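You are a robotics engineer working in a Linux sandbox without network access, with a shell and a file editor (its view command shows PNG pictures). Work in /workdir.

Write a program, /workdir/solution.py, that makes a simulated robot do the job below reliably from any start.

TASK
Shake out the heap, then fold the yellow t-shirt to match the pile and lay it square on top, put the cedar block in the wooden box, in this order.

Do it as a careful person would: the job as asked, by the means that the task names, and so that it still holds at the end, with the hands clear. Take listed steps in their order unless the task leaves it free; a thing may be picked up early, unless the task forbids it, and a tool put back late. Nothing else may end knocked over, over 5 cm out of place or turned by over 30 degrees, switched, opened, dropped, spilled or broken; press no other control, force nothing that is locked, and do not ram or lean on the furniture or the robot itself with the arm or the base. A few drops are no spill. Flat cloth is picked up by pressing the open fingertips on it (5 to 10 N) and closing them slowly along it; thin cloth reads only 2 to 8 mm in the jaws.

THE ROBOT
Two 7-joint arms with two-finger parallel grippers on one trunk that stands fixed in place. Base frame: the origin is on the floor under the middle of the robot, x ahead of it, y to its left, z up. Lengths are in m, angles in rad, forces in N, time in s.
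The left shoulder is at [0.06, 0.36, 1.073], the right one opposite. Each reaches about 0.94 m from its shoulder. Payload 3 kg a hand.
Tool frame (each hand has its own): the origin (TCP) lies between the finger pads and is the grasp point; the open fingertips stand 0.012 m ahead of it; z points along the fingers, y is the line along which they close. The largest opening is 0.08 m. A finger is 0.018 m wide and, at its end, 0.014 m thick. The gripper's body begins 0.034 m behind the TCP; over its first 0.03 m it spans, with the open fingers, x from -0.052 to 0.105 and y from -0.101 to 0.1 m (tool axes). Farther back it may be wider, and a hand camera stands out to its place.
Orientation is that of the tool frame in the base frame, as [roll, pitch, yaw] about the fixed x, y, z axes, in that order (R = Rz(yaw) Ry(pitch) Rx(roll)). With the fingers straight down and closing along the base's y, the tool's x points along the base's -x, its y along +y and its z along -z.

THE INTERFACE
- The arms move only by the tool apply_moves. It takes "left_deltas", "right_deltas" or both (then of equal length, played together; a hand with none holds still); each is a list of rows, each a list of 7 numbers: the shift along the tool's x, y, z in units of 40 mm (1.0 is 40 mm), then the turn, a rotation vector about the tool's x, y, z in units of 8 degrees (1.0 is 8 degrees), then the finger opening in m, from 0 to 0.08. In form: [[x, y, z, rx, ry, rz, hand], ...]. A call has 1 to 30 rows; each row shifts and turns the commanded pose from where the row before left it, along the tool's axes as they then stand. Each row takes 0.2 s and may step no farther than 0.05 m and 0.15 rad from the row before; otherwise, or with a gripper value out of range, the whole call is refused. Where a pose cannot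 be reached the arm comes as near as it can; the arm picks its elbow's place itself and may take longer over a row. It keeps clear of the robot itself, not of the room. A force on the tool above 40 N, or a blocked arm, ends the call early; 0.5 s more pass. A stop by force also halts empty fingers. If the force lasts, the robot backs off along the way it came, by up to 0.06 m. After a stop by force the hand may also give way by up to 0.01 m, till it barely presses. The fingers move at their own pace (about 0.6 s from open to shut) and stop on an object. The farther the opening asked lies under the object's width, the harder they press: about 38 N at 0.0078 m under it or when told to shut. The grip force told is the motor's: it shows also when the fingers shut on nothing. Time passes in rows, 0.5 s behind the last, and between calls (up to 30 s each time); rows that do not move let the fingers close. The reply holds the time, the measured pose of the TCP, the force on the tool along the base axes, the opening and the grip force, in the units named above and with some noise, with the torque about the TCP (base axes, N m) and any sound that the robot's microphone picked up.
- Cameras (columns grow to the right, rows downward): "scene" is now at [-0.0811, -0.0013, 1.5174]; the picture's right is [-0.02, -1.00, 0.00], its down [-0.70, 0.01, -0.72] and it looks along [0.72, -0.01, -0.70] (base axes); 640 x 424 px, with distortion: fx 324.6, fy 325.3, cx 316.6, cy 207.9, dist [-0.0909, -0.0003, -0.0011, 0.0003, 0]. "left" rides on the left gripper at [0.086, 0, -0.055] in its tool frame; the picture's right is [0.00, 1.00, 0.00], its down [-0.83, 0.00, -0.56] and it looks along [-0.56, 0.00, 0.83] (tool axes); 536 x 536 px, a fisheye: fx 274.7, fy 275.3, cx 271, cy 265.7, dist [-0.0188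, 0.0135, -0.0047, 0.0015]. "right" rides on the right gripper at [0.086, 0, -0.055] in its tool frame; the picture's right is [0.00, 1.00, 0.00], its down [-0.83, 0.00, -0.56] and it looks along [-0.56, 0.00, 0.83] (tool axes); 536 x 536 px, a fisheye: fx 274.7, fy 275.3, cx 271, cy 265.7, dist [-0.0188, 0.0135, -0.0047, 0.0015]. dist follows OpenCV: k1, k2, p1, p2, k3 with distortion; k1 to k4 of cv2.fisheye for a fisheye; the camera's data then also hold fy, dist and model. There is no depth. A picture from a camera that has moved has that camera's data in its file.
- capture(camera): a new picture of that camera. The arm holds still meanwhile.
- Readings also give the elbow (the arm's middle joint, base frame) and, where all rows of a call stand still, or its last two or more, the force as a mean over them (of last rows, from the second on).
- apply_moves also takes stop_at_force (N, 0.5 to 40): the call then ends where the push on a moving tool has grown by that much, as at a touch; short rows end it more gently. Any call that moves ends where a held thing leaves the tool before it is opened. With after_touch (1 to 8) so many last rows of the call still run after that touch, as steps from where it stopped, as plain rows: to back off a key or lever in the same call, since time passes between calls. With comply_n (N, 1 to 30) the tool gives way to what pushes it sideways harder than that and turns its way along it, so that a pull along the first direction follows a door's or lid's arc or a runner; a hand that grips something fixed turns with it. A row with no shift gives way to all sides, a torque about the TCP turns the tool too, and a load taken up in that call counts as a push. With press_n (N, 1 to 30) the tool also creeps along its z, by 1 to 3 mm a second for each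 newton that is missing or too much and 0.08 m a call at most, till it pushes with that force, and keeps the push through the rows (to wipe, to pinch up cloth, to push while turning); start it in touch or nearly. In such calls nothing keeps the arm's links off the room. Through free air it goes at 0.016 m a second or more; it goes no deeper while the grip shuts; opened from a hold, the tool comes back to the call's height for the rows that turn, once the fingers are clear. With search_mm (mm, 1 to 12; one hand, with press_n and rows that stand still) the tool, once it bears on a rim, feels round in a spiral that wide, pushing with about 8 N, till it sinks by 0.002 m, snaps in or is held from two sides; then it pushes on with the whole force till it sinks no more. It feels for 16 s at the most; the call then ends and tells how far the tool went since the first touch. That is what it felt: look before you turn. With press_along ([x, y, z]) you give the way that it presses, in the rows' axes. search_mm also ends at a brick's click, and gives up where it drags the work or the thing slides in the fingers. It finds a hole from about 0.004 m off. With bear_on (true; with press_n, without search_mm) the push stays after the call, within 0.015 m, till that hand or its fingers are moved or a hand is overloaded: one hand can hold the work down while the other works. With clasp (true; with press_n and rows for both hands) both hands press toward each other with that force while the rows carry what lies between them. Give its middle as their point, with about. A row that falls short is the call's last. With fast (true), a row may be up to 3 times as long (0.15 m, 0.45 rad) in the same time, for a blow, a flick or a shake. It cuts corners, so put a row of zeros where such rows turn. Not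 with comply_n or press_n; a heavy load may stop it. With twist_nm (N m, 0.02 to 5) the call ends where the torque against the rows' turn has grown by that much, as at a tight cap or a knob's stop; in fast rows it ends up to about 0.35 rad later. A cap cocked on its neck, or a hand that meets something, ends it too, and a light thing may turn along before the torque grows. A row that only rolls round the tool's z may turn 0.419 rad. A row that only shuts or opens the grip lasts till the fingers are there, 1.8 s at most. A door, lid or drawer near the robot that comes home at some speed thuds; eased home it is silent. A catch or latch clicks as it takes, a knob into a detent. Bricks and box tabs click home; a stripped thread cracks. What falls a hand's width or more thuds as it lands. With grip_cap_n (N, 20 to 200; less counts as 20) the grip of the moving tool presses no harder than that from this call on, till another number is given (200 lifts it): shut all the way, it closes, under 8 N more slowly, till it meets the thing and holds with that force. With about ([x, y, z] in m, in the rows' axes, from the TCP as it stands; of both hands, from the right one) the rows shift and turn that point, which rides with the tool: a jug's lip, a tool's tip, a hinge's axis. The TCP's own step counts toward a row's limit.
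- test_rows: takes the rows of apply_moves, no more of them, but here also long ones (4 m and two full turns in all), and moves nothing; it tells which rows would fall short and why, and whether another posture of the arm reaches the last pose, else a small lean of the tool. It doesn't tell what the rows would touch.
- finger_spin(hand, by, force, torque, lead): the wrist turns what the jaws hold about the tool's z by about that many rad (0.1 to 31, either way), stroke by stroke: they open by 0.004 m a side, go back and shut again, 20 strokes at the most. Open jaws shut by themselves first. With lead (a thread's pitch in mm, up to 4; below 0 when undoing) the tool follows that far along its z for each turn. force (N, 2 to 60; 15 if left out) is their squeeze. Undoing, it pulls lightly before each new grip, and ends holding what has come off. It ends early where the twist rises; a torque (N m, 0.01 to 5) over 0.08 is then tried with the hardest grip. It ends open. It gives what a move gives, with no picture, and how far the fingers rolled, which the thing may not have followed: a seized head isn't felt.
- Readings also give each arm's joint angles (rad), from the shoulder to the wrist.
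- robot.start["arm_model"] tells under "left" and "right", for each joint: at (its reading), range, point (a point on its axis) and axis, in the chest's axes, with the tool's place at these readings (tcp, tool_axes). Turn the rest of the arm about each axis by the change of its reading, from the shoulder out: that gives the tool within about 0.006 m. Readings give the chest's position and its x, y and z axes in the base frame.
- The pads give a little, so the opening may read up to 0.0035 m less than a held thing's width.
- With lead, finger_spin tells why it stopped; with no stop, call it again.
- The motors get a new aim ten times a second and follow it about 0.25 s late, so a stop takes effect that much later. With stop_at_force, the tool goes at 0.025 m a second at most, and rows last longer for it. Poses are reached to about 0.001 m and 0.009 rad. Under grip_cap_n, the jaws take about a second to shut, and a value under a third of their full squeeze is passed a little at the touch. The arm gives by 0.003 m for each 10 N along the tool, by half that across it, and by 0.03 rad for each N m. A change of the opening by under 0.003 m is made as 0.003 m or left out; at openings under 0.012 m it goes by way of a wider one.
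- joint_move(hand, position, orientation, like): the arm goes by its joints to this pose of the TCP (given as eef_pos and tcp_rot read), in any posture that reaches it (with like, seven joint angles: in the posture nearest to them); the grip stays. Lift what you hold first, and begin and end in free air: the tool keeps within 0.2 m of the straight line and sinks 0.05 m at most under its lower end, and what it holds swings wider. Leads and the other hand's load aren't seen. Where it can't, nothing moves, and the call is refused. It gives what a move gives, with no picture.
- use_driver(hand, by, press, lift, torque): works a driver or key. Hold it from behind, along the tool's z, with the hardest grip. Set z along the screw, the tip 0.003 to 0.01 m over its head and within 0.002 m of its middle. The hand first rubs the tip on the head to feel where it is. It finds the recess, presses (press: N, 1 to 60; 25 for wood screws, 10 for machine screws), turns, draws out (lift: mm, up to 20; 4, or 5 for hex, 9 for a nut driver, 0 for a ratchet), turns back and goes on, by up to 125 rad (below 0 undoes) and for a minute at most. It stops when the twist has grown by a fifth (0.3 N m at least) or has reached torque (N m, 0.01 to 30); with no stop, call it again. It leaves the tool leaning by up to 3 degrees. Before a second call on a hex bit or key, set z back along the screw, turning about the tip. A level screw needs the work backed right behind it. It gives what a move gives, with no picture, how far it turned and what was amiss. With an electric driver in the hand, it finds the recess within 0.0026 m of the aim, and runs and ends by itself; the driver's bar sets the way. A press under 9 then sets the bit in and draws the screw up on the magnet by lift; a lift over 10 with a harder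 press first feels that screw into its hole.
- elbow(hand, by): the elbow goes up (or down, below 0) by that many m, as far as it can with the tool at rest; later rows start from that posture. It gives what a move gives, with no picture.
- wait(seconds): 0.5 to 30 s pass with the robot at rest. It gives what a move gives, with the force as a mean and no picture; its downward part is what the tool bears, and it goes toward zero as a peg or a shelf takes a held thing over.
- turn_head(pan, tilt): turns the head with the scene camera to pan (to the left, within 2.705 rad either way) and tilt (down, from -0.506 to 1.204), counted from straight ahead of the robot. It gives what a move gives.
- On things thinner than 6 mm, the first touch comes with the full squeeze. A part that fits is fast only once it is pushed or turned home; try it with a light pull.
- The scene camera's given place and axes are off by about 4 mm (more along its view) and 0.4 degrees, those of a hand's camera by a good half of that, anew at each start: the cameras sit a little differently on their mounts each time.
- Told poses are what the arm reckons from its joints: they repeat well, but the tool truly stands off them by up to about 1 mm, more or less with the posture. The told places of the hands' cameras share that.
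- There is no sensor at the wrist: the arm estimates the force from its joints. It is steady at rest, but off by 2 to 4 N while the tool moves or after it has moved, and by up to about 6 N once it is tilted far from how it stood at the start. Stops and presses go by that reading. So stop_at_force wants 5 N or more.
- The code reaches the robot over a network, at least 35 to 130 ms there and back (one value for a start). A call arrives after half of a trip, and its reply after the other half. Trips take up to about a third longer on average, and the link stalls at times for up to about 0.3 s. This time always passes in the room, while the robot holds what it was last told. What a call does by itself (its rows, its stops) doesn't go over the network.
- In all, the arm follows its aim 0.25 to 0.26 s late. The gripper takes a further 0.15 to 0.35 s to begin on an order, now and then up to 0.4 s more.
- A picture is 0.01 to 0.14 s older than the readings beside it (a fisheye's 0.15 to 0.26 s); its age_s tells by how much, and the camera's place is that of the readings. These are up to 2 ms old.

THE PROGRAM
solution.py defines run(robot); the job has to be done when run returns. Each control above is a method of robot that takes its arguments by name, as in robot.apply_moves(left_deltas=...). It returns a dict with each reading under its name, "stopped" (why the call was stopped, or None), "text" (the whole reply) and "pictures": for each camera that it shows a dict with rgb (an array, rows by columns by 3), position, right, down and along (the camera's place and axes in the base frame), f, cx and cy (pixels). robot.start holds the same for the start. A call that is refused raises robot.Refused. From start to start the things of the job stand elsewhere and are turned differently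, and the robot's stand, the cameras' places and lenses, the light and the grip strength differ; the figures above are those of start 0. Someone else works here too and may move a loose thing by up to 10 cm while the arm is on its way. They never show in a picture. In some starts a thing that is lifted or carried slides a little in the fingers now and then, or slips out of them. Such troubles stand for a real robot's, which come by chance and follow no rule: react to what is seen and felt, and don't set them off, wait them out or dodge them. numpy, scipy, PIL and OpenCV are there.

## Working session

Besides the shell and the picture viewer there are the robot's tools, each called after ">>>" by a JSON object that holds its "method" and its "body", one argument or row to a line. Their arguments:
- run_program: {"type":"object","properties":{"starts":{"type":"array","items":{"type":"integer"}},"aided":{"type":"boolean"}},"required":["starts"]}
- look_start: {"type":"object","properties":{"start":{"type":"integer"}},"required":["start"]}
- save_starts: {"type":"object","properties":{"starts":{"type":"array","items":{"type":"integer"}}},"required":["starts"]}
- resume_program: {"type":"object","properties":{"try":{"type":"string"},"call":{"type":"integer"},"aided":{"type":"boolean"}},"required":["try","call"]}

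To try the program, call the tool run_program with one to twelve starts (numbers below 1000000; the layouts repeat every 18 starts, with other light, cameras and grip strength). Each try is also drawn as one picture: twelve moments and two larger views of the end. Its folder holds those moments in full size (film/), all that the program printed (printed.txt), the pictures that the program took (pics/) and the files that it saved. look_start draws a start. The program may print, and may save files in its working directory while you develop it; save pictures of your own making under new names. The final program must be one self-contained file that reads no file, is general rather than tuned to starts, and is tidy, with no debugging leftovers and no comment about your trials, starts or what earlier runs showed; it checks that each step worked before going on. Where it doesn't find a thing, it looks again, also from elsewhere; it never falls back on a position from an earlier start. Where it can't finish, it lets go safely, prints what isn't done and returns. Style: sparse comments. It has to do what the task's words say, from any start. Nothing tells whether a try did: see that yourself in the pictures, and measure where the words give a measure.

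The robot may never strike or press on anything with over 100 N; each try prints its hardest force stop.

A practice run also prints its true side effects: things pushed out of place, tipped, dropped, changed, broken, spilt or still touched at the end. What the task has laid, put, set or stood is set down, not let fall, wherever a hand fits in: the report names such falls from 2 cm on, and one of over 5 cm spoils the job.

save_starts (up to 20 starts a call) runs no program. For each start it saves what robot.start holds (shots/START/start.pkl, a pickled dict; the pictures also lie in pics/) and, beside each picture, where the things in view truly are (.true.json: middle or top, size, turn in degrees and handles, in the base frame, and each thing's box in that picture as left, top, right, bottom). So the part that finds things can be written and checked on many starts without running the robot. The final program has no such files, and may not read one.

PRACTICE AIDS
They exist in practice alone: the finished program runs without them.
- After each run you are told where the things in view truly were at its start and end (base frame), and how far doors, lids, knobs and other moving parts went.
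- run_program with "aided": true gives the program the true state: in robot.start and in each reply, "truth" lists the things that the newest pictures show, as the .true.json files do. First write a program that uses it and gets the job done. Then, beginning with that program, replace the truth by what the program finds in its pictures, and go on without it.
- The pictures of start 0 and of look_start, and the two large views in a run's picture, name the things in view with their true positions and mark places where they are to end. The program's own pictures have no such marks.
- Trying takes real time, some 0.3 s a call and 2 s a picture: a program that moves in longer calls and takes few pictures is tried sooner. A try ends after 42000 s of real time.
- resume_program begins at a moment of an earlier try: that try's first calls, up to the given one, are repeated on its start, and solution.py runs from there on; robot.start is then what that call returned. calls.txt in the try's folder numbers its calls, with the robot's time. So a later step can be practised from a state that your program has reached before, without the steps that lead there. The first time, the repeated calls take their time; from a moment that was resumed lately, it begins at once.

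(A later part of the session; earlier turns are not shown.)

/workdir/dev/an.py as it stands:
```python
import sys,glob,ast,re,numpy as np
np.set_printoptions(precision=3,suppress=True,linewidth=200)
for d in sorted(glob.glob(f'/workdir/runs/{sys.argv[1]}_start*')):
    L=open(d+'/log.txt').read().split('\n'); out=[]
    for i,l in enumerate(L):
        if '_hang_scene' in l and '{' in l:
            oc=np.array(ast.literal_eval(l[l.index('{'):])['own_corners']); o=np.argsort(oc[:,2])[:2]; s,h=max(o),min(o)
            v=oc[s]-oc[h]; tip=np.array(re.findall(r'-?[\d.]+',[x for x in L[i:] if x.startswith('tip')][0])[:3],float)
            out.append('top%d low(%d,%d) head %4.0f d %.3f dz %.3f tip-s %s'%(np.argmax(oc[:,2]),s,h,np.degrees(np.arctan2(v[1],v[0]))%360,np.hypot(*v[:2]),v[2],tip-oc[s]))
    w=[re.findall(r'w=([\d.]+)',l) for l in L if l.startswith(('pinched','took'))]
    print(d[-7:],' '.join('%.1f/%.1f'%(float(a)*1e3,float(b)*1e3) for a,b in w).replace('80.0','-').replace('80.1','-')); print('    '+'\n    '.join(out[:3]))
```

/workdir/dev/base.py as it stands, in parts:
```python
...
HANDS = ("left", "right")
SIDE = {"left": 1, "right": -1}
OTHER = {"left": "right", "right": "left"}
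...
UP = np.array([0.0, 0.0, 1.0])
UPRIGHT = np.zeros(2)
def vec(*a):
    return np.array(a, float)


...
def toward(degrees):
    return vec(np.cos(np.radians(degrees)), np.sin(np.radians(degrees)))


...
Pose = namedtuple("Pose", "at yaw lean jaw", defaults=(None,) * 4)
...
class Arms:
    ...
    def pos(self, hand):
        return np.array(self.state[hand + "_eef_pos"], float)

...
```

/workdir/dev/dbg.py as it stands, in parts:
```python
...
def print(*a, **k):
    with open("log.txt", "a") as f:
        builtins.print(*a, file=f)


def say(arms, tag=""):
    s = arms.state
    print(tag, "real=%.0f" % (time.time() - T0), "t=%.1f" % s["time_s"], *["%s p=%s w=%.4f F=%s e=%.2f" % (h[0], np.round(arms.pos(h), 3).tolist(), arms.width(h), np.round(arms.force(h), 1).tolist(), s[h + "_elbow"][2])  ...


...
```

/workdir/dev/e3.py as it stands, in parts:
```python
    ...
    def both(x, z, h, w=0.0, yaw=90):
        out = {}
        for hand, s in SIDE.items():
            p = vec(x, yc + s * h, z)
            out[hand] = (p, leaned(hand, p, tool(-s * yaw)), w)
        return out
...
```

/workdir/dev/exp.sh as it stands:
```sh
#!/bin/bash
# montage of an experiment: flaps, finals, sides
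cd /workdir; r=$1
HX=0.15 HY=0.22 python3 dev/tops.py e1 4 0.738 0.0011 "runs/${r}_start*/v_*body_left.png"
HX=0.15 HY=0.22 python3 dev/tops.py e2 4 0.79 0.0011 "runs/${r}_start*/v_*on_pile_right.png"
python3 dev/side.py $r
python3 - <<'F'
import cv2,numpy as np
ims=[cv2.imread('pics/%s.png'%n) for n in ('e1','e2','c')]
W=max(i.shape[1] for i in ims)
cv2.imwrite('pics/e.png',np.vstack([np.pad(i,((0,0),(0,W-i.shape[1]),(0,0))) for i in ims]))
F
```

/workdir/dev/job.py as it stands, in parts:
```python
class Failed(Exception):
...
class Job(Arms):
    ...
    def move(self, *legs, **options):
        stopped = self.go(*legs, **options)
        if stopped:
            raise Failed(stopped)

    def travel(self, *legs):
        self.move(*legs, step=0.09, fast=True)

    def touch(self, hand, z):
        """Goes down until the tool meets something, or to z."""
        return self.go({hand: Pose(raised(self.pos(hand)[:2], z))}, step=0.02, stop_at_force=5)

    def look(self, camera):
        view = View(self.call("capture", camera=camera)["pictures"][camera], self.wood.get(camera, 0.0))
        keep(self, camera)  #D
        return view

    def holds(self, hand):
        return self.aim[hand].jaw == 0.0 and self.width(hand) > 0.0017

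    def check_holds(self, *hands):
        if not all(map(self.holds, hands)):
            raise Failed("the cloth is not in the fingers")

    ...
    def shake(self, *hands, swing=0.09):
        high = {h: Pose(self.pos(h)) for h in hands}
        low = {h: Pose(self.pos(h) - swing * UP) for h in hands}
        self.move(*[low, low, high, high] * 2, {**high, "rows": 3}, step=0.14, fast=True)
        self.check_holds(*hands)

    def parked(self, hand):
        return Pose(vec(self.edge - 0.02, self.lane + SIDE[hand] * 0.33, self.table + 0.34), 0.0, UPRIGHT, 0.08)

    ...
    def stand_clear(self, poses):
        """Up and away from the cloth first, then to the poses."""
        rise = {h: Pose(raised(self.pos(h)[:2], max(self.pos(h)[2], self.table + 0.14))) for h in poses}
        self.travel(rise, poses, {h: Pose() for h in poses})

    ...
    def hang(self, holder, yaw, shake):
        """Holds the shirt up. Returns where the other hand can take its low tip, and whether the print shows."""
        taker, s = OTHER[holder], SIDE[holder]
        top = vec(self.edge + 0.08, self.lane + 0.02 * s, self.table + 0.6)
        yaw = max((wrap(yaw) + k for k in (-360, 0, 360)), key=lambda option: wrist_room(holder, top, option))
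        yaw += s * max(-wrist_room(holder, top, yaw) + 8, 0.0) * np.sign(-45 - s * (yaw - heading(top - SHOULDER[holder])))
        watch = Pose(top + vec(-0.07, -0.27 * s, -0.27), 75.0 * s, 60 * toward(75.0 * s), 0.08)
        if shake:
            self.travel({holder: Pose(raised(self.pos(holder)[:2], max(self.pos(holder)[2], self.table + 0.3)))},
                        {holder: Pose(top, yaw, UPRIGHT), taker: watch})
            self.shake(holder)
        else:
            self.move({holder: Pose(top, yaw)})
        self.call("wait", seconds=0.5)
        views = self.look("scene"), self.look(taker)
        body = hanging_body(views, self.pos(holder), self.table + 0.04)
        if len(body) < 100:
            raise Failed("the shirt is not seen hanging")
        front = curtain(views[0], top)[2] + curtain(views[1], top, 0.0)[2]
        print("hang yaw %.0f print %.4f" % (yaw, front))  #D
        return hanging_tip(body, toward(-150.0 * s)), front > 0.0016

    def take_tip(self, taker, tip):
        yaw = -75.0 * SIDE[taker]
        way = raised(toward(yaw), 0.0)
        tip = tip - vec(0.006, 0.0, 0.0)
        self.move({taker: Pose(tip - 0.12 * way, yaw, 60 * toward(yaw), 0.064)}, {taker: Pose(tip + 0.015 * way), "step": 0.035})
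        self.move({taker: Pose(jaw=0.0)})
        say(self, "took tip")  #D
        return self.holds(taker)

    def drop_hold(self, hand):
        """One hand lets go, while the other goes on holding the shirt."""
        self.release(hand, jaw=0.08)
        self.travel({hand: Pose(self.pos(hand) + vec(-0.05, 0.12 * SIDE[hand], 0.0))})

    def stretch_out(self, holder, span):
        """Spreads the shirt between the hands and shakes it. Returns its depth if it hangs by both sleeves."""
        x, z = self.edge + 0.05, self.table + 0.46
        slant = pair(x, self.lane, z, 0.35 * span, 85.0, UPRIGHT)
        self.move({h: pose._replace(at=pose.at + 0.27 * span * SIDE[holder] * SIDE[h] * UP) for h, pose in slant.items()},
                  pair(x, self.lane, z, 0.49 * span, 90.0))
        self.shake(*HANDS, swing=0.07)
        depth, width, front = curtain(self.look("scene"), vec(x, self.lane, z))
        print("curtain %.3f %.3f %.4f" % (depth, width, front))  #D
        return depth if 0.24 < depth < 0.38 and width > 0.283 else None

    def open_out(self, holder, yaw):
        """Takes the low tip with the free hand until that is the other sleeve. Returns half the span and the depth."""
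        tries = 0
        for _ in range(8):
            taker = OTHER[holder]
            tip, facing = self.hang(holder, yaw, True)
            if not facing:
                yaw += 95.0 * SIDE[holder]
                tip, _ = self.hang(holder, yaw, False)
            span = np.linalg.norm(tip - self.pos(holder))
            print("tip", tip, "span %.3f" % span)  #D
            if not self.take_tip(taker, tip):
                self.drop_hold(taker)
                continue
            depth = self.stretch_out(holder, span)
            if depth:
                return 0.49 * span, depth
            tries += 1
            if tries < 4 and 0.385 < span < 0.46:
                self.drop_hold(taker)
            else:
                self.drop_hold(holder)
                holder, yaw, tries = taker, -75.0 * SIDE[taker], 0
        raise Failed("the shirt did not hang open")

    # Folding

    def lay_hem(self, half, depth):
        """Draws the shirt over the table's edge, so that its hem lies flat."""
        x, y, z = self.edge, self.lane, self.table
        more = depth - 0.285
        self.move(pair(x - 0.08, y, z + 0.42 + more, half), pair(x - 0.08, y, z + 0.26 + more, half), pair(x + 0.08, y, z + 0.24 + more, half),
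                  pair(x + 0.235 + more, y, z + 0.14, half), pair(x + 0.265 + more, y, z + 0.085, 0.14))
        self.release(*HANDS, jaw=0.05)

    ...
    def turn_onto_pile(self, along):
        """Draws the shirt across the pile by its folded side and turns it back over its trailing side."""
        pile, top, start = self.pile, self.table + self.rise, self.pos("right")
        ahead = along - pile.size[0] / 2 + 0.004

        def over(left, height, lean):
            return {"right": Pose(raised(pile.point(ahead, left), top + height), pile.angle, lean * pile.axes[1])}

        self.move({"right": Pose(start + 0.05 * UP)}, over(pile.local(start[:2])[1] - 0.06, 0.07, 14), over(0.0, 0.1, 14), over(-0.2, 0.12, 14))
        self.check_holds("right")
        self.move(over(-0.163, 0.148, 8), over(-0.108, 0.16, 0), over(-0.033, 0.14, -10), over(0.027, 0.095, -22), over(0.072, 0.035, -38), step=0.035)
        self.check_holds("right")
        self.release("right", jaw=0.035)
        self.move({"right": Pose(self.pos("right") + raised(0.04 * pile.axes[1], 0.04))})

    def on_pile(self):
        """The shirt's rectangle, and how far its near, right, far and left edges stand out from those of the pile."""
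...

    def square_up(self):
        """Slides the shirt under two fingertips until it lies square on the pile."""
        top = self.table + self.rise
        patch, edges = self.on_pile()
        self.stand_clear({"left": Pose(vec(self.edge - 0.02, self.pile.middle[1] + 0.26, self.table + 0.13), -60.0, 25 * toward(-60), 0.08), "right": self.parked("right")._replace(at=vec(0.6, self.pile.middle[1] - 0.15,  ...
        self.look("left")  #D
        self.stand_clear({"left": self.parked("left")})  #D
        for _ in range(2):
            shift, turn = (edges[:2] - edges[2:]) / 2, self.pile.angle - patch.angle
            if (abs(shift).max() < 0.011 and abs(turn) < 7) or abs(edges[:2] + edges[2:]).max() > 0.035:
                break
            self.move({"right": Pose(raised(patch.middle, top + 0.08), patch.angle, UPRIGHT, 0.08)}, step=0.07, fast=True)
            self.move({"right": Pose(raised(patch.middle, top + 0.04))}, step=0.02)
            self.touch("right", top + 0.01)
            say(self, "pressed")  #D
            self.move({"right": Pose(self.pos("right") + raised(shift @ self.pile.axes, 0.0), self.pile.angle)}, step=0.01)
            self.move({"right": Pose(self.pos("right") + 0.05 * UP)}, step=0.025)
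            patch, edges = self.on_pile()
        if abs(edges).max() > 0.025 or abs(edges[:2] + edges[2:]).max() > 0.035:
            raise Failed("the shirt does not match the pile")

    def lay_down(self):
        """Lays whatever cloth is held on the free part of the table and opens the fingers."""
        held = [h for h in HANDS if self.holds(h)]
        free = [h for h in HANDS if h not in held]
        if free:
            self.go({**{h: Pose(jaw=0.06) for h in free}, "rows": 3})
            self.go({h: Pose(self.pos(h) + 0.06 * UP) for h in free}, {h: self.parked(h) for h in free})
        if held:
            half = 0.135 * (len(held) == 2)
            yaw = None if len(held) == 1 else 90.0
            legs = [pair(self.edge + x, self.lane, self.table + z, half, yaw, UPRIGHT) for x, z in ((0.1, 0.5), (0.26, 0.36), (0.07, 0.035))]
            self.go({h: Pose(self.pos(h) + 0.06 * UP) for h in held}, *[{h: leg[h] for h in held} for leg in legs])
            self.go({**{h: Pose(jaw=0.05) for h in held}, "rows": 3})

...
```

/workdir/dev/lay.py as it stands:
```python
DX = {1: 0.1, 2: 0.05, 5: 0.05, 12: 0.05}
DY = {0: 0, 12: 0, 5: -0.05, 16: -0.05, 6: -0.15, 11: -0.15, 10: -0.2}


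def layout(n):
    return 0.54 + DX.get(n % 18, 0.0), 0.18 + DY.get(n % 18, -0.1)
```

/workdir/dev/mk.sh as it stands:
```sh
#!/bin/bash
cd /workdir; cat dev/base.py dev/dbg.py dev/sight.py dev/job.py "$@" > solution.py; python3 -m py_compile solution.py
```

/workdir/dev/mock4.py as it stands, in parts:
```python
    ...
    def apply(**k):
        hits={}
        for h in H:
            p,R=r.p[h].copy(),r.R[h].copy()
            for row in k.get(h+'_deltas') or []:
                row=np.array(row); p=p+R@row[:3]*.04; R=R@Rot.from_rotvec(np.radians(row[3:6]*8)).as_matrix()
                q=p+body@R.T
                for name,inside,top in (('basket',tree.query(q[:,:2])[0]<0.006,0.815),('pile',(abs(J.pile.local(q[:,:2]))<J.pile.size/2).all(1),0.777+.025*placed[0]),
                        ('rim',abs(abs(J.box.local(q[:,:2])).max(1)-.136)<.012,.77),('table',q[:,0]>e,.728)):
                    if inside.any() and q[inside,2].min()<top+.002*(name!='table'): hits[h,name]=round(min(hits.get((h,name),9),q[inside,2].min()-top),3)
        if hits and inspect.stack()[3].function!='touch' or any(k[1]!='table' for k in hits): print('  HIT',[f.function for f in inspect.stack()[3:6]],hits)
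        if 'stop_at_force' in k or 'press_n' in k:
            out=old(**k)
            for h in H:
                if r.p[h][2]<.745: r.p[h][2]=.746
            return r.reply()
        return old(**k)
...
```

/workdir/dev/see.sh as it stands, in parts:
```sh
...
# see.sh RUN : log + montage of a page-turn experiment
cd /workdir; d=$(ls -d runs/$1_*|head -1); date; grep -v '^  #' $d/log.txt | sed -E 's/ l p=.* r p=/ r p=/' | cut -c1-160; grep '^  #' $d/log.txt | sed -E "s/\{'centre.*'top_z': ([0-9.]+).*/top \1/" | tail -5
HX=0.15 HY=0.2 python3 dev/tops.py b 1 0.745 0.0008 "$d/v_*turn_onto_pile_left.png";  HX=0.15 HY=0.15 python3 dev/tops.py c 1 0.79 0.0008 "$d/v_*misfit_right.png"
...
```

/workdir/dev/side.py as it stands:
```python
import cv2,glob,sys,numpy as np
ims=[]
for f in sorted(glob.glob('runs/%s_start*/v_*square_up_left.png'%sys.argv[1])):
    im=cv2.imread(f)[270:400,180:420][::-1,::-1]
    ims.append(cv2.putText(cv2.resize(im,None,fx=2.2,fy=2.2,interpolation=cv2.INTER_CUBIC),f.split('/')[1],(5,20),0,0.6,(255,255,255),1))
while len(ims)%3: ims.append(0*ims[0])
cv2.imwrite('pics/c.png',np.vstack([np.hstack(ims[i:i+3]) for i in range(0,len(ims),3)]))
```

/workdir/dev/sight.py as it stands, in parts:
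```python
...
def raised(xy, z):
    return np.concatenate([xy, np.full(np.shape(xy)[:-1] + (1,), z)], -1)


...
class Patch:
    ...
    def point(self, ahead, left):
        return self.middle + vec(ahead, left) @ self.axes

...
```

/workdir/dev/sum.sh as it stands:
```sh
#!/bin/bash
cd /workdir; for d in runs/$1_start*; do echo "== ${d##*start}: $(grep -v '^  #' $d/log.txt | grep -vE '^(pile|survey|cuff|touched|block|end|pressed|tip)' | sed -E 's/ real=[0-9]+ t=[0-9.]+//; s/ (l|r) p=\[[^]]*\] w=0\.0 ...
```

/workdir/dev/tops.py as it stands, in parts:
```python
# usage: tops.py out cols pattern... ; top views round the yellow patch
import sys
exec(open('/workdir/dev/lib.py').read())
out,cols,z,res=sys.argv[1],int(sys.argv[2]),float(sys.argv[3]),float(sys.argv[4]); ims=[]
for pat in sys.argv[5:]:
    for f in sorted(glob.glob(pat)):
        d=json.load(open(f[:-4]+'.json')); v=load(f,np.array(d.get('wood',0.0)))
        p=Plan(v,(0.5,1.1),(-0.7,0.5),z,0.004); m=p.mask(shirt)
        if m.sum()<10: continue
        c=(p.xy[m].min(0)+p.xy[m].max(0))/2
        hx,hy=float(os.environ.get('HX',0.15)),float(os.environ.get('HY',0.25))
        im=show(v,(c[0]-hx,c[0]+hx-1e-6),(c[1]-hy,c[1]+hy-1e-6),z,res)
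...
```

View /workdir/pics/e.png

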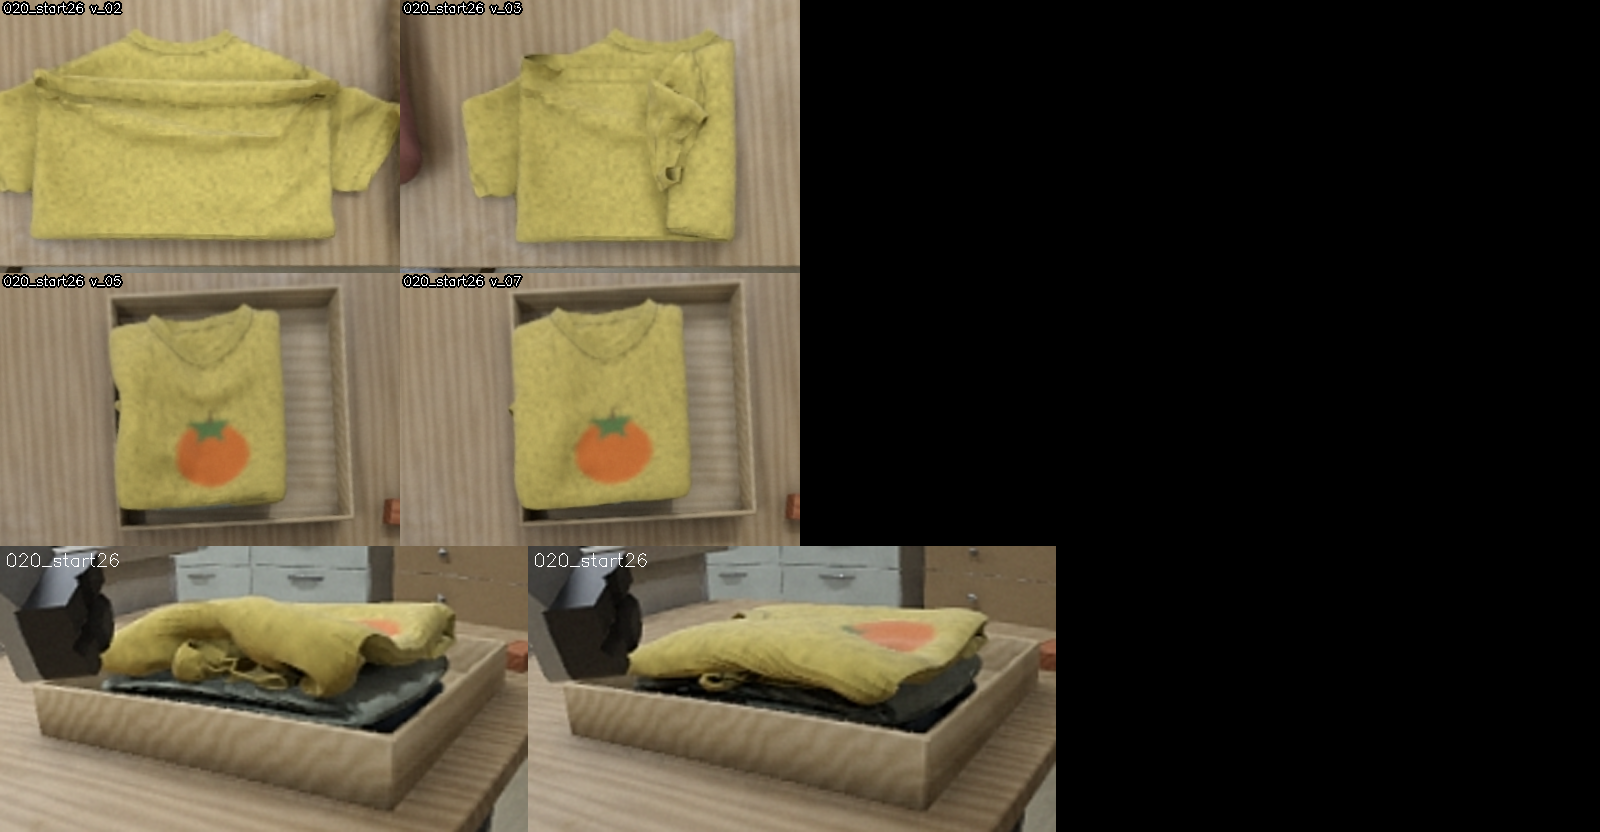

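```bash
cd /workdir
python3 dev/an.py 019; grep -h '^survey' runs/019_start*/log.txt | cut -c1-60; for s in 22 23 25 29 20 24; do echo == $s; grep -E '^(tip|took|hang|  # v_.._hang_scene)' runs/019_start$s/log.txt | sed -E "s/'centre.*own_corners/oc/; s/ F=\[[^]]*\] e=[0-9.]+//g; s/real=[0-9]+//" | cut -c1-220; done
```

```text
start19 2.6/79.9 2.6/3.6 3.6/3.3 79.9/6.6 79.9/8.6
    top2 low(3,0) head  200 d 0.099 dz 0.000 tip-s [ 0.01 -0.01  0.02]
start20 4.6/- 4.2/4.6 3.6/3.4 -/7.9 -/7.2
    top2 low(3,0) head  186 d 0.102 dz 0.007 tip-s [-0.006 -0.001  0.022]
start22 3.6/- 2.5/0.0 2.4/3.7 3.4/3.4 79.9/4.6 79.9/6.8
    top2 low(3,0) head   76 d 0.080 dz 0.004 tip-s [-0.055  0.04   0.024]
    top2 low(3,0) head  180 d 0.076 dz 0.002 tip-s [0.004 0.008 0.022]
    top2 low(3,0) head  187 d 0.064 dz 0.002 tip-s [-0.026 -0.048  0.023]
start23 3.9/- 3.5/0.0 3.5/3.9 3.5/3.5 -/8.6 -/7.4
    top2 low(3,0) head   92 d 0.086 dz 0.003 tip-s [-0.047  0.018  0.022]
    top2 low(3,0) head  189 d 0.083 dz 0.002 tip-s [0.002 0.008 0.02 ]
    top2 low(3,0) head  190 d 0.082 dz 0.002 tip-s [-0.013 -0.057  0.02 ]
start24 4.1/79.9 3.7/3.1 3.4/3.4 79.6/8.8 79.6/7.5
    top2 low(3,0) head  161 d 0.115 dz 0.004 tip-s [-0.005 -0.008  0.023]
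start25 4.0/- 3.0/2.0 3.5/3.5 79.8/7.0 79.8/7.3
    top2 low(3,0) head   96 d 0.081 dz 0.005 tip-s [-0.03   0.028  0.028]
    top2 low(3,0) head  184 d 0.079 dz 0.003 tip-s [0.002 0.011 0.025]
start26 4.4/- 4.4/2.9 3.6/3.2 -/4.3 -/4.9
    top2 low(3,0) head  150 d 0.101 dz 0.006 tip-s [-0.008 -0.016  0.025]
start28 3.2/- 3.1/3.2 3.2/3.4 -/6.8 -/8.3
    top2 low(3,0) head  182 d 0.095 dz 0.002 tip-s [ 0.007 -0.019  0.027]
start29 4.0/79.9 3.4/2.0 3.1/33.8 3.6/3.4 79.9/8.3 79.9/8.1
    top2 low(3,0) head   23 d 0.077 dz 0.013 tip-s [-0.034 -0.012  0.027]
    top2 low(3,0) head  124 d 0.075 dz 0.012 tip-s [ 0.01  -0.104  0.026]
    top2 low(3,0) head  148 d 0.022 dz 0.021 tip-s [-0.005 -0.05   0.019]
start30 3.1/- 3.1/3.7 3.1/3.3 -/6.4 -/6.4
    top2 low(3,0) head  197 d 0.107 dz -0.002 tip-s [ 0.014 -0.007  0.019]
start32 3.7/- 3.4/2.6 3.3/3.4 79.5/8.2 79.5/6.8
    top2 low(3,0) head  183 d 0.093 dz 0.001 tip-s [-0.004 -0.01   0.017]
start35 4.0/- 3.8/2.4 3.5/3.8 79.5/6.7 79.5/8.6
    top2 low(3,0) head  156 d 0.120 dz 0.003 tip-s [ 0.    -0.006  0.018]
survey 0.723 0.643 0.045 -0.174 0.068 0.35
survey 0.734 0.591 0.047 -0.174 0.061 0.325
survey 0.735 0.538 0.047 -0.172 0.068 0.344
survey 0.733 0.589 0.043 -0.121 0.122 0.405
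survey 0.729 0.542 0.043 -0.218 0.021 0.296
survey 0.729 0.536 0.045 -0.161 0.071 0.33
survey 0.729 0.541 0.049 -0.168 0.064 0.319
survey 0.726 0.537 0.047 -0.262 -0.03 0.22
survey 0.732 0.537 0.043 -0.223 0.013 0.28
survey 0.727 0.589 0.047 -0.064 0.172 0.44
survey 0.724 0.539 0.045 -0.173 0.064 0.332
survey 0.737 0.537 0.049 -0.168 0.071 0.346
== 22
  # v_05_hang_scene t=23.4 {oc': [[0.645, 0.018, 0.89], [0.68, 0.017, 1.051], [0.605, 0.094, 1.286], [0.664, 0.096, 0.894]], 'lies_open': 0.11, 'neck': [0.605, 0.176, 1.109]}
hang yaw -99 print 0.0000
  # v_07_hang_scene t=28.2 {oc': [[0.681, 0.128, 0.894], [0.671, 0.163, 1.054], [0.62, 0.067, 1.29], [0.605, 0.128, 0.896]], 'lies_open': 0.1, 'neck': [0.537, 0.062, 1.11]}
hang yaw -4 print 0.0000
tip [0.609 0.136 0.918] span 0.416
took tip  t=32.5 l p=[0.618, 0.088, 1.33] w=0.0025 r p=[0.607, 0.151, 0.919] w=0.0000 stop= None
  # v_09_hang_scene t=40.3 {oc': [[0.661, 0.132, 0.893], [0.653, 0.165, 1.053], [0.623, 0.064, 1.292], [0.598, 0.124, 0.895]], 'lies_open': 0.1, 'neck': [0.542, 0.059, 1.109]}
hang yaw -4 print 0.0000
  # v_11_hang_scene t=45.0 {oc': [[0.58, 0.135, 0.893], [0.546, 0.132, 1.054], [0.645, 0.088, 1.293], [0.576, 0.073, 0.896]], 'lies_open': 0.1, 'neck': [0.636, 0.006, 1.11]}
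hang yaw 84 print 0.0000
tip [0.572 0.076 0.918] span 0.416
took tip  t=51.6 l p=[0.618, 0.088, 1.331] w=0.0024 r p=[0.572, 0.09, 0.918] w=0.0037 stop= None
== 23
  # v_05_hang_scene t=22.6 {oc': [[0.705, 0.074, 0.888], [0.725, 0.07, 1.051], [0.642, 0.148, 1.288], [0.702, 0.16, 0.891]], 'lies_open': 0.1, 'neck': [0.655, 0.221, 1.107]}
hang yaw -93 print 0.0000
  # v_07_hang_scene t=27.2 {oc': [[0.735, 0.183, 0.891], [0.729, 0.216, 1.056], [0.656, 0.113, 1.289], [0.653, 0.17, 0.893]], 'lies_open': 0.1, 'neck': [0.596, 0.119, 1.107]}
hang yaw 2 print 0.0000
tip [0.655 0.178 0.913] span 0.419
took tip  t=31.6 l p=[0.669, 0.141, 1.33] w=0.0035 r p=[0.652, 0.192, 0.913] w=0.0000 stop= None
  # v_09_hang_scene t=40.5 {oc': [[0.721, 0.188, 0.891], [0.728, 0.209, 1.055], [0.658, 0.113, 1.29], [0.64, 0.174, 0.893]], 'lies_open': 0.1, 'neck': [0.6, 0.113, 1.106]}
hang yaw 2 print 0.0000
  # v_11_hang_scene t=45.0 {oc': [[0.632, 0.196, 0.891], [0.623, 0.209, 1.054], [0.696, 0.127, 1.292], [0.631, 0.106, 0.894]], 'lies_open': 0.1, 'neck': [0.688, 0.066, 1.108]}
hang yaw 90 print 0.0000
tip [0.627 0.117 0.913] span 0.422
took tip  t=51.4 l p=[0.668, 0.142, 1.332] w=0.0035 r p=[0.625, 0.129, 0.912] w=0.0039 stop= None
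== 25
  # v_05_hang_scene t=22.3 {oc': [[0.646, 0.022, 0.89], [0.697, 0.046, 1.051], [0.603, 0.101, 1.289], [0.637, 0.102, 0.895]], 'lies_open': 0.11, 'neck': [0.637, 0.164, 1.108]}
hang yaw -99 print 0.0000
  # v_07_hang_scene t=27.0 {oc': [[0.684, 0.125, 0.895], [0.66, 0.173, 1.055], [0.608, 0.079, 1.293], [0.605, 0.119, 0.898]], 'lies_open': 0.11, 'neck': [0.535, 0.1, 1.112]}
hang yaw -4 print 0.0000
tip [0.607 0.13  0.923] span 0.411
took tip  t=31.2 l p=[0.617, 0.091, 1.331] w=0.0030 r p=[0.605, 0.145, 0.923] w=0.0020 stop= None
== 29
  # v_05_hang_scene t=21.8 {oc': [[0.61, -0.026, 0.888], [0.668, -0.029, 1.045], [0.614, 0.049, 1.304], [0.681, 0.004, 0.901]], 'lies_open': 0.1, 'neck': [0.614, 0.098, 1.114]}
hang yaw -102 print 0.0000
  # v_07_hang_scene t=26.7 {oc': [[0.679, 0.034, 0.89], [0.672, 0.089, 1.048], [0.598, 0.022, 1.308], [0.637, 0.096, 0.902]], 'lies_open': 0.1, 'neck': [0.552, 0.017, 1.114]}
hang yaw -7 print 0.0000
tip [ 0.647 -0.008  0.928] span 0.407
took tip  t=31.1 l p=[0.617, 0.033, 1.33] w=0.0034 r p=[0.643, 0.006, 0.927] w=0.0020 stop= None
  # v_10_hang_scene t=45.5 {oc': [[0.631, 0.052, 0.873], [0.655, 0.123, 1.053], [0.597, 0.021, 1.306], [0.612, 0.064, 0.894]], 'lies_open': 0.11, 'neck': [0.543, 0.034, 1.11]}
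hang yaw -7 print 0.0004
  # v_12_hang_scene t=50.0 {oc': [[0.607, 0.043, 0.872], [0.568, 0.102, 1.049], [0.627, 0.009, 1.309], [0.584, 0.028, 0.895]], 'lies_open': 0.11, 'neck': [0.61, -0.046, 1.112]}
hang yaw 80 print 0.0001
tip [0.607 0.014 0.913] span 0.419
took tip  t=54.1 l p=[0.617, 0.032, 1.331] w=0.0031 r p=[0.606, 0.029, 0.912] w=0.0338 stop= None
== 20
  # v_05_hang_scene t=24.9 {oc': [[0.735, 0.102, 0.884], [0.724, 0.119, 1.042], [0.659, 0.089, 1.289], [0.634, 0.091, 0.891]], 'lies_open': 0.1, 'neck': [0.754, 0.123, 1.108]}
hang yaw -99 print 0.0038
tip [0.628 0.09  0.913] span 0.416
took tip  t=29.4 l p=[0.668, 0.081, 1.328] w=0.0042 r p=[0.626, 0.104, 0.913] w=0.0046 stop= None
== 24
  # v_05_hang_scene t=27.0 {oc': [[0.685, 0.044, 0.886], [0.685, 0.053, 1.043], [0.608, 0.068, 1.277], [0.576, 0.081, 0.89]], 'lies_open': 0.1, 'neck': [0.688, 0.044, 1.1]}
hang yaw -102 print 0.0044
tip [0.571 0.073 0.913] span 0.417
took tip  t=32.4 l p=[0.618, 0.041, 1.326] w=0.0037 r p=[0.569, 0.088, 0.914] w=0.0031 stop= None
```

```bash
cd /workdir; python3 - <<'E'
s=open('dev/job.py').read()
old=s[s.index("    def square_up("):s.index("    def lay_down(")]
new='''    def press_on(self, point, yaw):
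        """Sets the two open fingertips lightly on the shirt on the pile."""
        top = self.table + self.rise
        self.travel({"right": Pose(raised(point, top + 0.08), yaw, UPRIGHT, 0.08)})
        self.move({"right": Pose(raised(point, top + 0.04))}, step=0.02)
        self.touch("right", top + 0.012)
        say(self, "pressed")  #D

    def pat_flat(self, patch):
        self.press_on(patch.middle, patch.angle + 180.0)
        top = self.table + self.rise
        level = np.clip(self.pos("right")[2] + 0.001, top + 0.018, top + 0.027)
        legs = [{"right": Pose(raised(patch.middle, level + 0.043))}]
        for ahead in np.linspace(-0.085, 0.085, 5):
            for left in (-0.028, 0.028):
                high, low = ({"right": Pose(raised(patch.point(ahead, left), level + z))} for z in (0.043, 0.0))
                legs += [high, {**low, "step": 0.025}, low, high]
        self.move(*legs, step=0.06, fast=True)

    def square_up(self):
        """Slides the shirt under two fingertips until it lies square on the pile, and pats it flat."""
        patch, edges = self.on_pile()
        for _ in range(2):
            shift, turn = (edges[:2] - edges[2:]) / 2, self.pile.angle - patch.angle
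            if abs(shift).max() < 0.009 and abs(turn) < 6:
                break
            self.press_on(patch.middle, patch.angle)
            self.move({"right": Pose(self.pos("right") + raised(1.5 * shift @ self.pile.axes, 0.0), self.pile.angle)}, step=0.01)
            self.move({"right": Pose(self.pos("right") + 0.05 * UP)}, step=0.025)
            patch, edges = self.on_pile()
        self.pat_flat(patch)
        patch, edges = self.on_pile()
        self.stand_clear({"left": Pose(vec(self.edge - 0.02, self.pile.middle[1] + 0.26, self.table + 0.13), -60.0, 25 * toward(-60), 0.08), "right": self.parked("right")._replace(at=vec(0.6, self.pile.middle[1] - 0.15, 1.1))})  #D
        self.look("left")  #D
        self.stand_clear({"left": self.parked("left")})  #D
        if abs(edges).max() > 0.025 or abs(edges[:2] + edges[2:]).max() > 0.03:
            raise Failed("the shirt does not match the pile")

'''
s=s.replace(old,new)
old=s[s.index("    def open_out("):s.index("    # Folding\n")]
new='''    def open_out(self, holder, yaw):
        """Takes the low tip with the free hand until that is the other sleeve. Returns half the span and the depth."""
        tries, turns = 0, iter((185.0, -45.0, *[95.0] * 6))
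        for _ in range(8):
            taker = OTHER[holder]
            tip, facing = self.hang(holder, yaw, True)
            if not facing:
                yaw += next(turns) * SIDE[holder]
                tip, _ = self.hang(holder, yaw, False)
            span = np.linalg.norm(tip - self.pos(holder))
            print("tip", tip, "span %.3f" % span)  #D
            self.take_tip(taker, tip)
            depth = self.holds(taker) and self.stretch_out(holder, span)
            if depth:
                return 0.49 * span, depth
            tries += self.holds(taker)
            if self.holds(taker) and not (self.holds(holder) and tries < 4 and 0.385 < span < 0.46):
                holder, taker, yaw, tries = taker, holder, -75.0 * SIDE[taker], 0
            self.drop_hold(taker)
        raise Failed("the shirt did not hang open")

'''
s=s.replace(old,new)
s=s.replace('''        say(self, "took tip")  #D
        return self.holds(taker)
''','''        say(self, "took tip")  #D
''')
s=s.replace('''step=0.14, fast=True)
        self.check_holds(*hands)
''','''step=0.14, fast=True)
''')
s=s.replace('''            self.shake(holder)
        else:
            self.move({holder: Pose(top, yaw)})
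''','''            self.shake(holder)
        else:
            self.move({holder: Pose(top, yaw)})
        self.check_holds(holder)
''')
s=s.replace('''        return depth if 0.24 < depth < 0.38 and width > 0.283 else None''','''        return depth if all(map(self.holds, HANDS)) and 0.24 < depth < 0.38 and width > 0.283 else None''')
s=s.replace("ahead = along - pile.size[0] / 2 + 0.004","ahead = along - pile.size[0] / 2 + 0.007")
open('dev/job.py','w').write(s)
E
dev/mk.sh; sed -n 50,80p dev/mock4.py; for n in 1 2 0 10; do python3 dev/mock4.py $n 2>&1 | cut -c1-200 | tail -8; done
```

```text
    if os.environ.get('SWAP'): hy=J.change_hands(hy[0])
    J.lay_hem(*J.open_out(*hy)); J.pinch_hem(); J.fold_in_half(); r.last=r.p['left'][0]
    J.find_pile=lambda v:J.pile
    J.turn_onto_pile(J.pinch_fold()); placed[0]=1
    ed=[vec(0,0,0,0),vec(.012,-.012,-.012,.012)]; J.on_pile=lambda:(J.stand_clear({"right": J.above(J.pile.middle + vec(-0.02, 0.0), 0.36)}),J.pile,ed.pop())[1:]; t=J.touch; J.touch=lambda h,z:0; J.square_up(); J.touch=t
    b=T['cedar block']; blk=[vec(*b['centre'][:2]),b['yaw']]
    J.block_in=lambda *a:S.Patch(blk[0]+rect(-.035,.035,-.016,.016)@S.frame(blk[1]))
    w=J.width; J.width=lambda h:(0.07 if J.aim[h].lean.any() else 0.031)
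    sb=J.set_block_down
    def sd(point,yaw,lean,hh): sb(point,yaw,lean,hh); blk[:]=[point,90.0 if hh<.03 else yaw+90]; print('  block moved',hh)
    J.set_block_down=sd
    J.stow_block()
    print('  time',round(r.t),'calls',r.n, open('log.txt').read().split('survey ')[1].split('\n')[0])
                                                                                                                                                                                                    ~~~~
  File "/workdir/solution.py", line 868, in square_up
    patch, edges = self.on_pile()
                   ~~~~~~~~~~~~^^
  File "/workdir/dev/mock4.py", line 54, in <lambda>
    ed=[vec(0,0,0,0),vec(.012,-.012,-.012,.012)]; J.on_pile=lambda:(J.stand_clear({"right": J.above(J.pile.middle + vec(-0.02, 0.0), 0.36)}),J.pile,ed.pop())[1:]; t=J.touch; J.touch=lambda h,z:0; J.sq
                                                                                                                                                    ~~~~~~^^
IndexError: pop from empty list
                                                                                                                                                                                                    ~~~~
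  File "/workdir/solution.py", line 868, in square_up
    patch, edges = self.on_pile()
                   ~~~~~~~~~~~~^^
  File "/workdir/dev/mock4.py", line 54, in <lambda>
    ed=[vec(0,0,0,0),vec(.012,-.012,-.012,.012)]; J.on_pile=lambda:(J.stand_clear({"right": J.above(J.pile.middle + vec(-0.02, 0.0), 0.36)}),J.pile,ed.pop())[1:]; t=J.touch; J.touch=lambda h,z:0; J.sq
                                                                                                                                                    ~~~~~~^^
IndexError: pop from empty list
                                                                                                                                                                                                    ~~~~
  File "/workdir/solution.py", line 868, in square_up
    patch, edges = self.on_pile()
                   ~~~~~~~~~~~~^^
  File "/workdir/dev/mock4.py", line 54, in <lambda>
    ed=[vec(0,0,0,0),vec(.012,-.012,-.012,.012)]; J.on_pile=lambda:(J.stand_clear({"right": J.above(J.pile.middle + vec(-0.02, 0.0), 0.36)}),J.pile,ed.pop())[1:]; t=J.touch; J.touch=lambda h,z:0; J.sq
                                                                                                                                                    ~~~~~~^^
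IndexError: pop from empty list
                                                                                                                                                                                                    ~~~~
  File "/workdir/solution.py", line 868, in square_up
    patch, edges = self.on_pile()
                   ~~~~~~~~~~~~^^
  File "/workdir/dev/mock4.py", line 54, in <lambda>
    ed=[vec(0,0,0,0),vec(.012,-.012,-.012,.012)]; J.on_pile=lambda:(J.stand_clear({"right": J.above(J.pile.middle + vec(-0.02, 0.0), 0.36)}),J.pile,ed.pop())[1:]; t=J.touch; J.touch=lambda h,z:0; J.sq
                                                                                                                                                    ~~~~~~^^
IndexError: pop from empty list
```

```bash
cd /workdir; sed -i 's/ed=\[vec(0,0,0,0),vec(.012/ed=[vec(0,0,0,0),vec(0,0,0,0),vec(.012/' dev/mock4.py; sed -i 's/0.777+.025\*placed\[0\]/0.777+.025*placed[0]*(inspect.stack()[3].function not in ("pat_flat","press_on"))/' dev/mock4.py; for n in 1 2 0 10; do python3 dev/mock4.py $n 2>&1 | cut -c1-200 | tail -8; done
```

```text
start 1
  HIT ['move', 'pat_flat', 'square_up'] {('right', 'pile'): np.float64(-0.011)}
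  HIT ['move', 'pat_flat', 'square_up'] {('right', 'pile'): np.float64(-0.014)}
  block moved 0.016
  block moved 0.05
  HIT ['touch', 'let_block_go', 'stow_block'] {('right', 'rim'): np.float64(0.0), ('right', 'table'): np.float64(-0.0)}
  time 128 calls 74 0.729 0.64 0.047 -0.174 0.067 0.347
start 2
  HIT ['move', 'pat_flat', 'square_up'] {('right', 'pile'): np.float64(-0.011)}
  HIT ['move', 'pat_flat', 'square_up'] {('right', 'pile'): np.float64(-0.012)}
  block moved 0.05
  HIT ['touch', 'let_block_go', 'stow_block'] {('right', 'rim'): np.float64(0.0), ('right', 'table'): np.float64(-0.0)}
  time 125 calls 65 0.731 0.595 0.047 -0.173 0.062 0.328
start 0
  HIT ['move', 'pat_flat', 'square_up'] {('right', 'pile'): np.float64(-0.009)}
  HIT ['move', 'pat_flat', 'square_up'] {('right', 'pile'): np.float64(-0.009)}
  block moved 0.05
  HIT ['touch', 'let_block_go', 'stow_block'] {('right', 'pile'): np.float64(-0.018), ('right', 'rim'): np.float64(0.0), ('right', 'table'): np.float64(-0.0)}
  HIT ['let_block_go', 'stow_block', '<module>'] {('right', 'pile'): np.float64(-0.013)}
  time 123 calls 65 0.727 0.54 0.049 -0.07 0.169 0.443
  HIT ['move', 'press_on', 'square_up'] {('right', 'pile'): np.float64(-0.0)}
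  HIT ['move', 'square_up', '<module>'] {('right', 'pile'): np.float64(-0.0)}
  HIT ['move', 'press_on', 'pat_flat'] {('right', 'pile'): np.float64(-0.0)}
  HIT ['move', 'pat_flat', 'square_up'] {('right', 'pile'): np.float64(-0.013)}
  HIT ['move', 'pat_flat', 'square_up'] {('right', 'pile'): np.float64(-0.015)}
  block moved 0.05
  HIT ['touch', 'let_block_go', 'stow_block'] {('right', 'rim'): np.float64(0.0), ('right', 'table'): np.float64(-0.0)}
  time 122 calls 65 0.734 0.538 0.045 -0.261 -0.029 0.214
```

```bash
cd /workdir; dev/mk.sh
```

```text
(no output)
```

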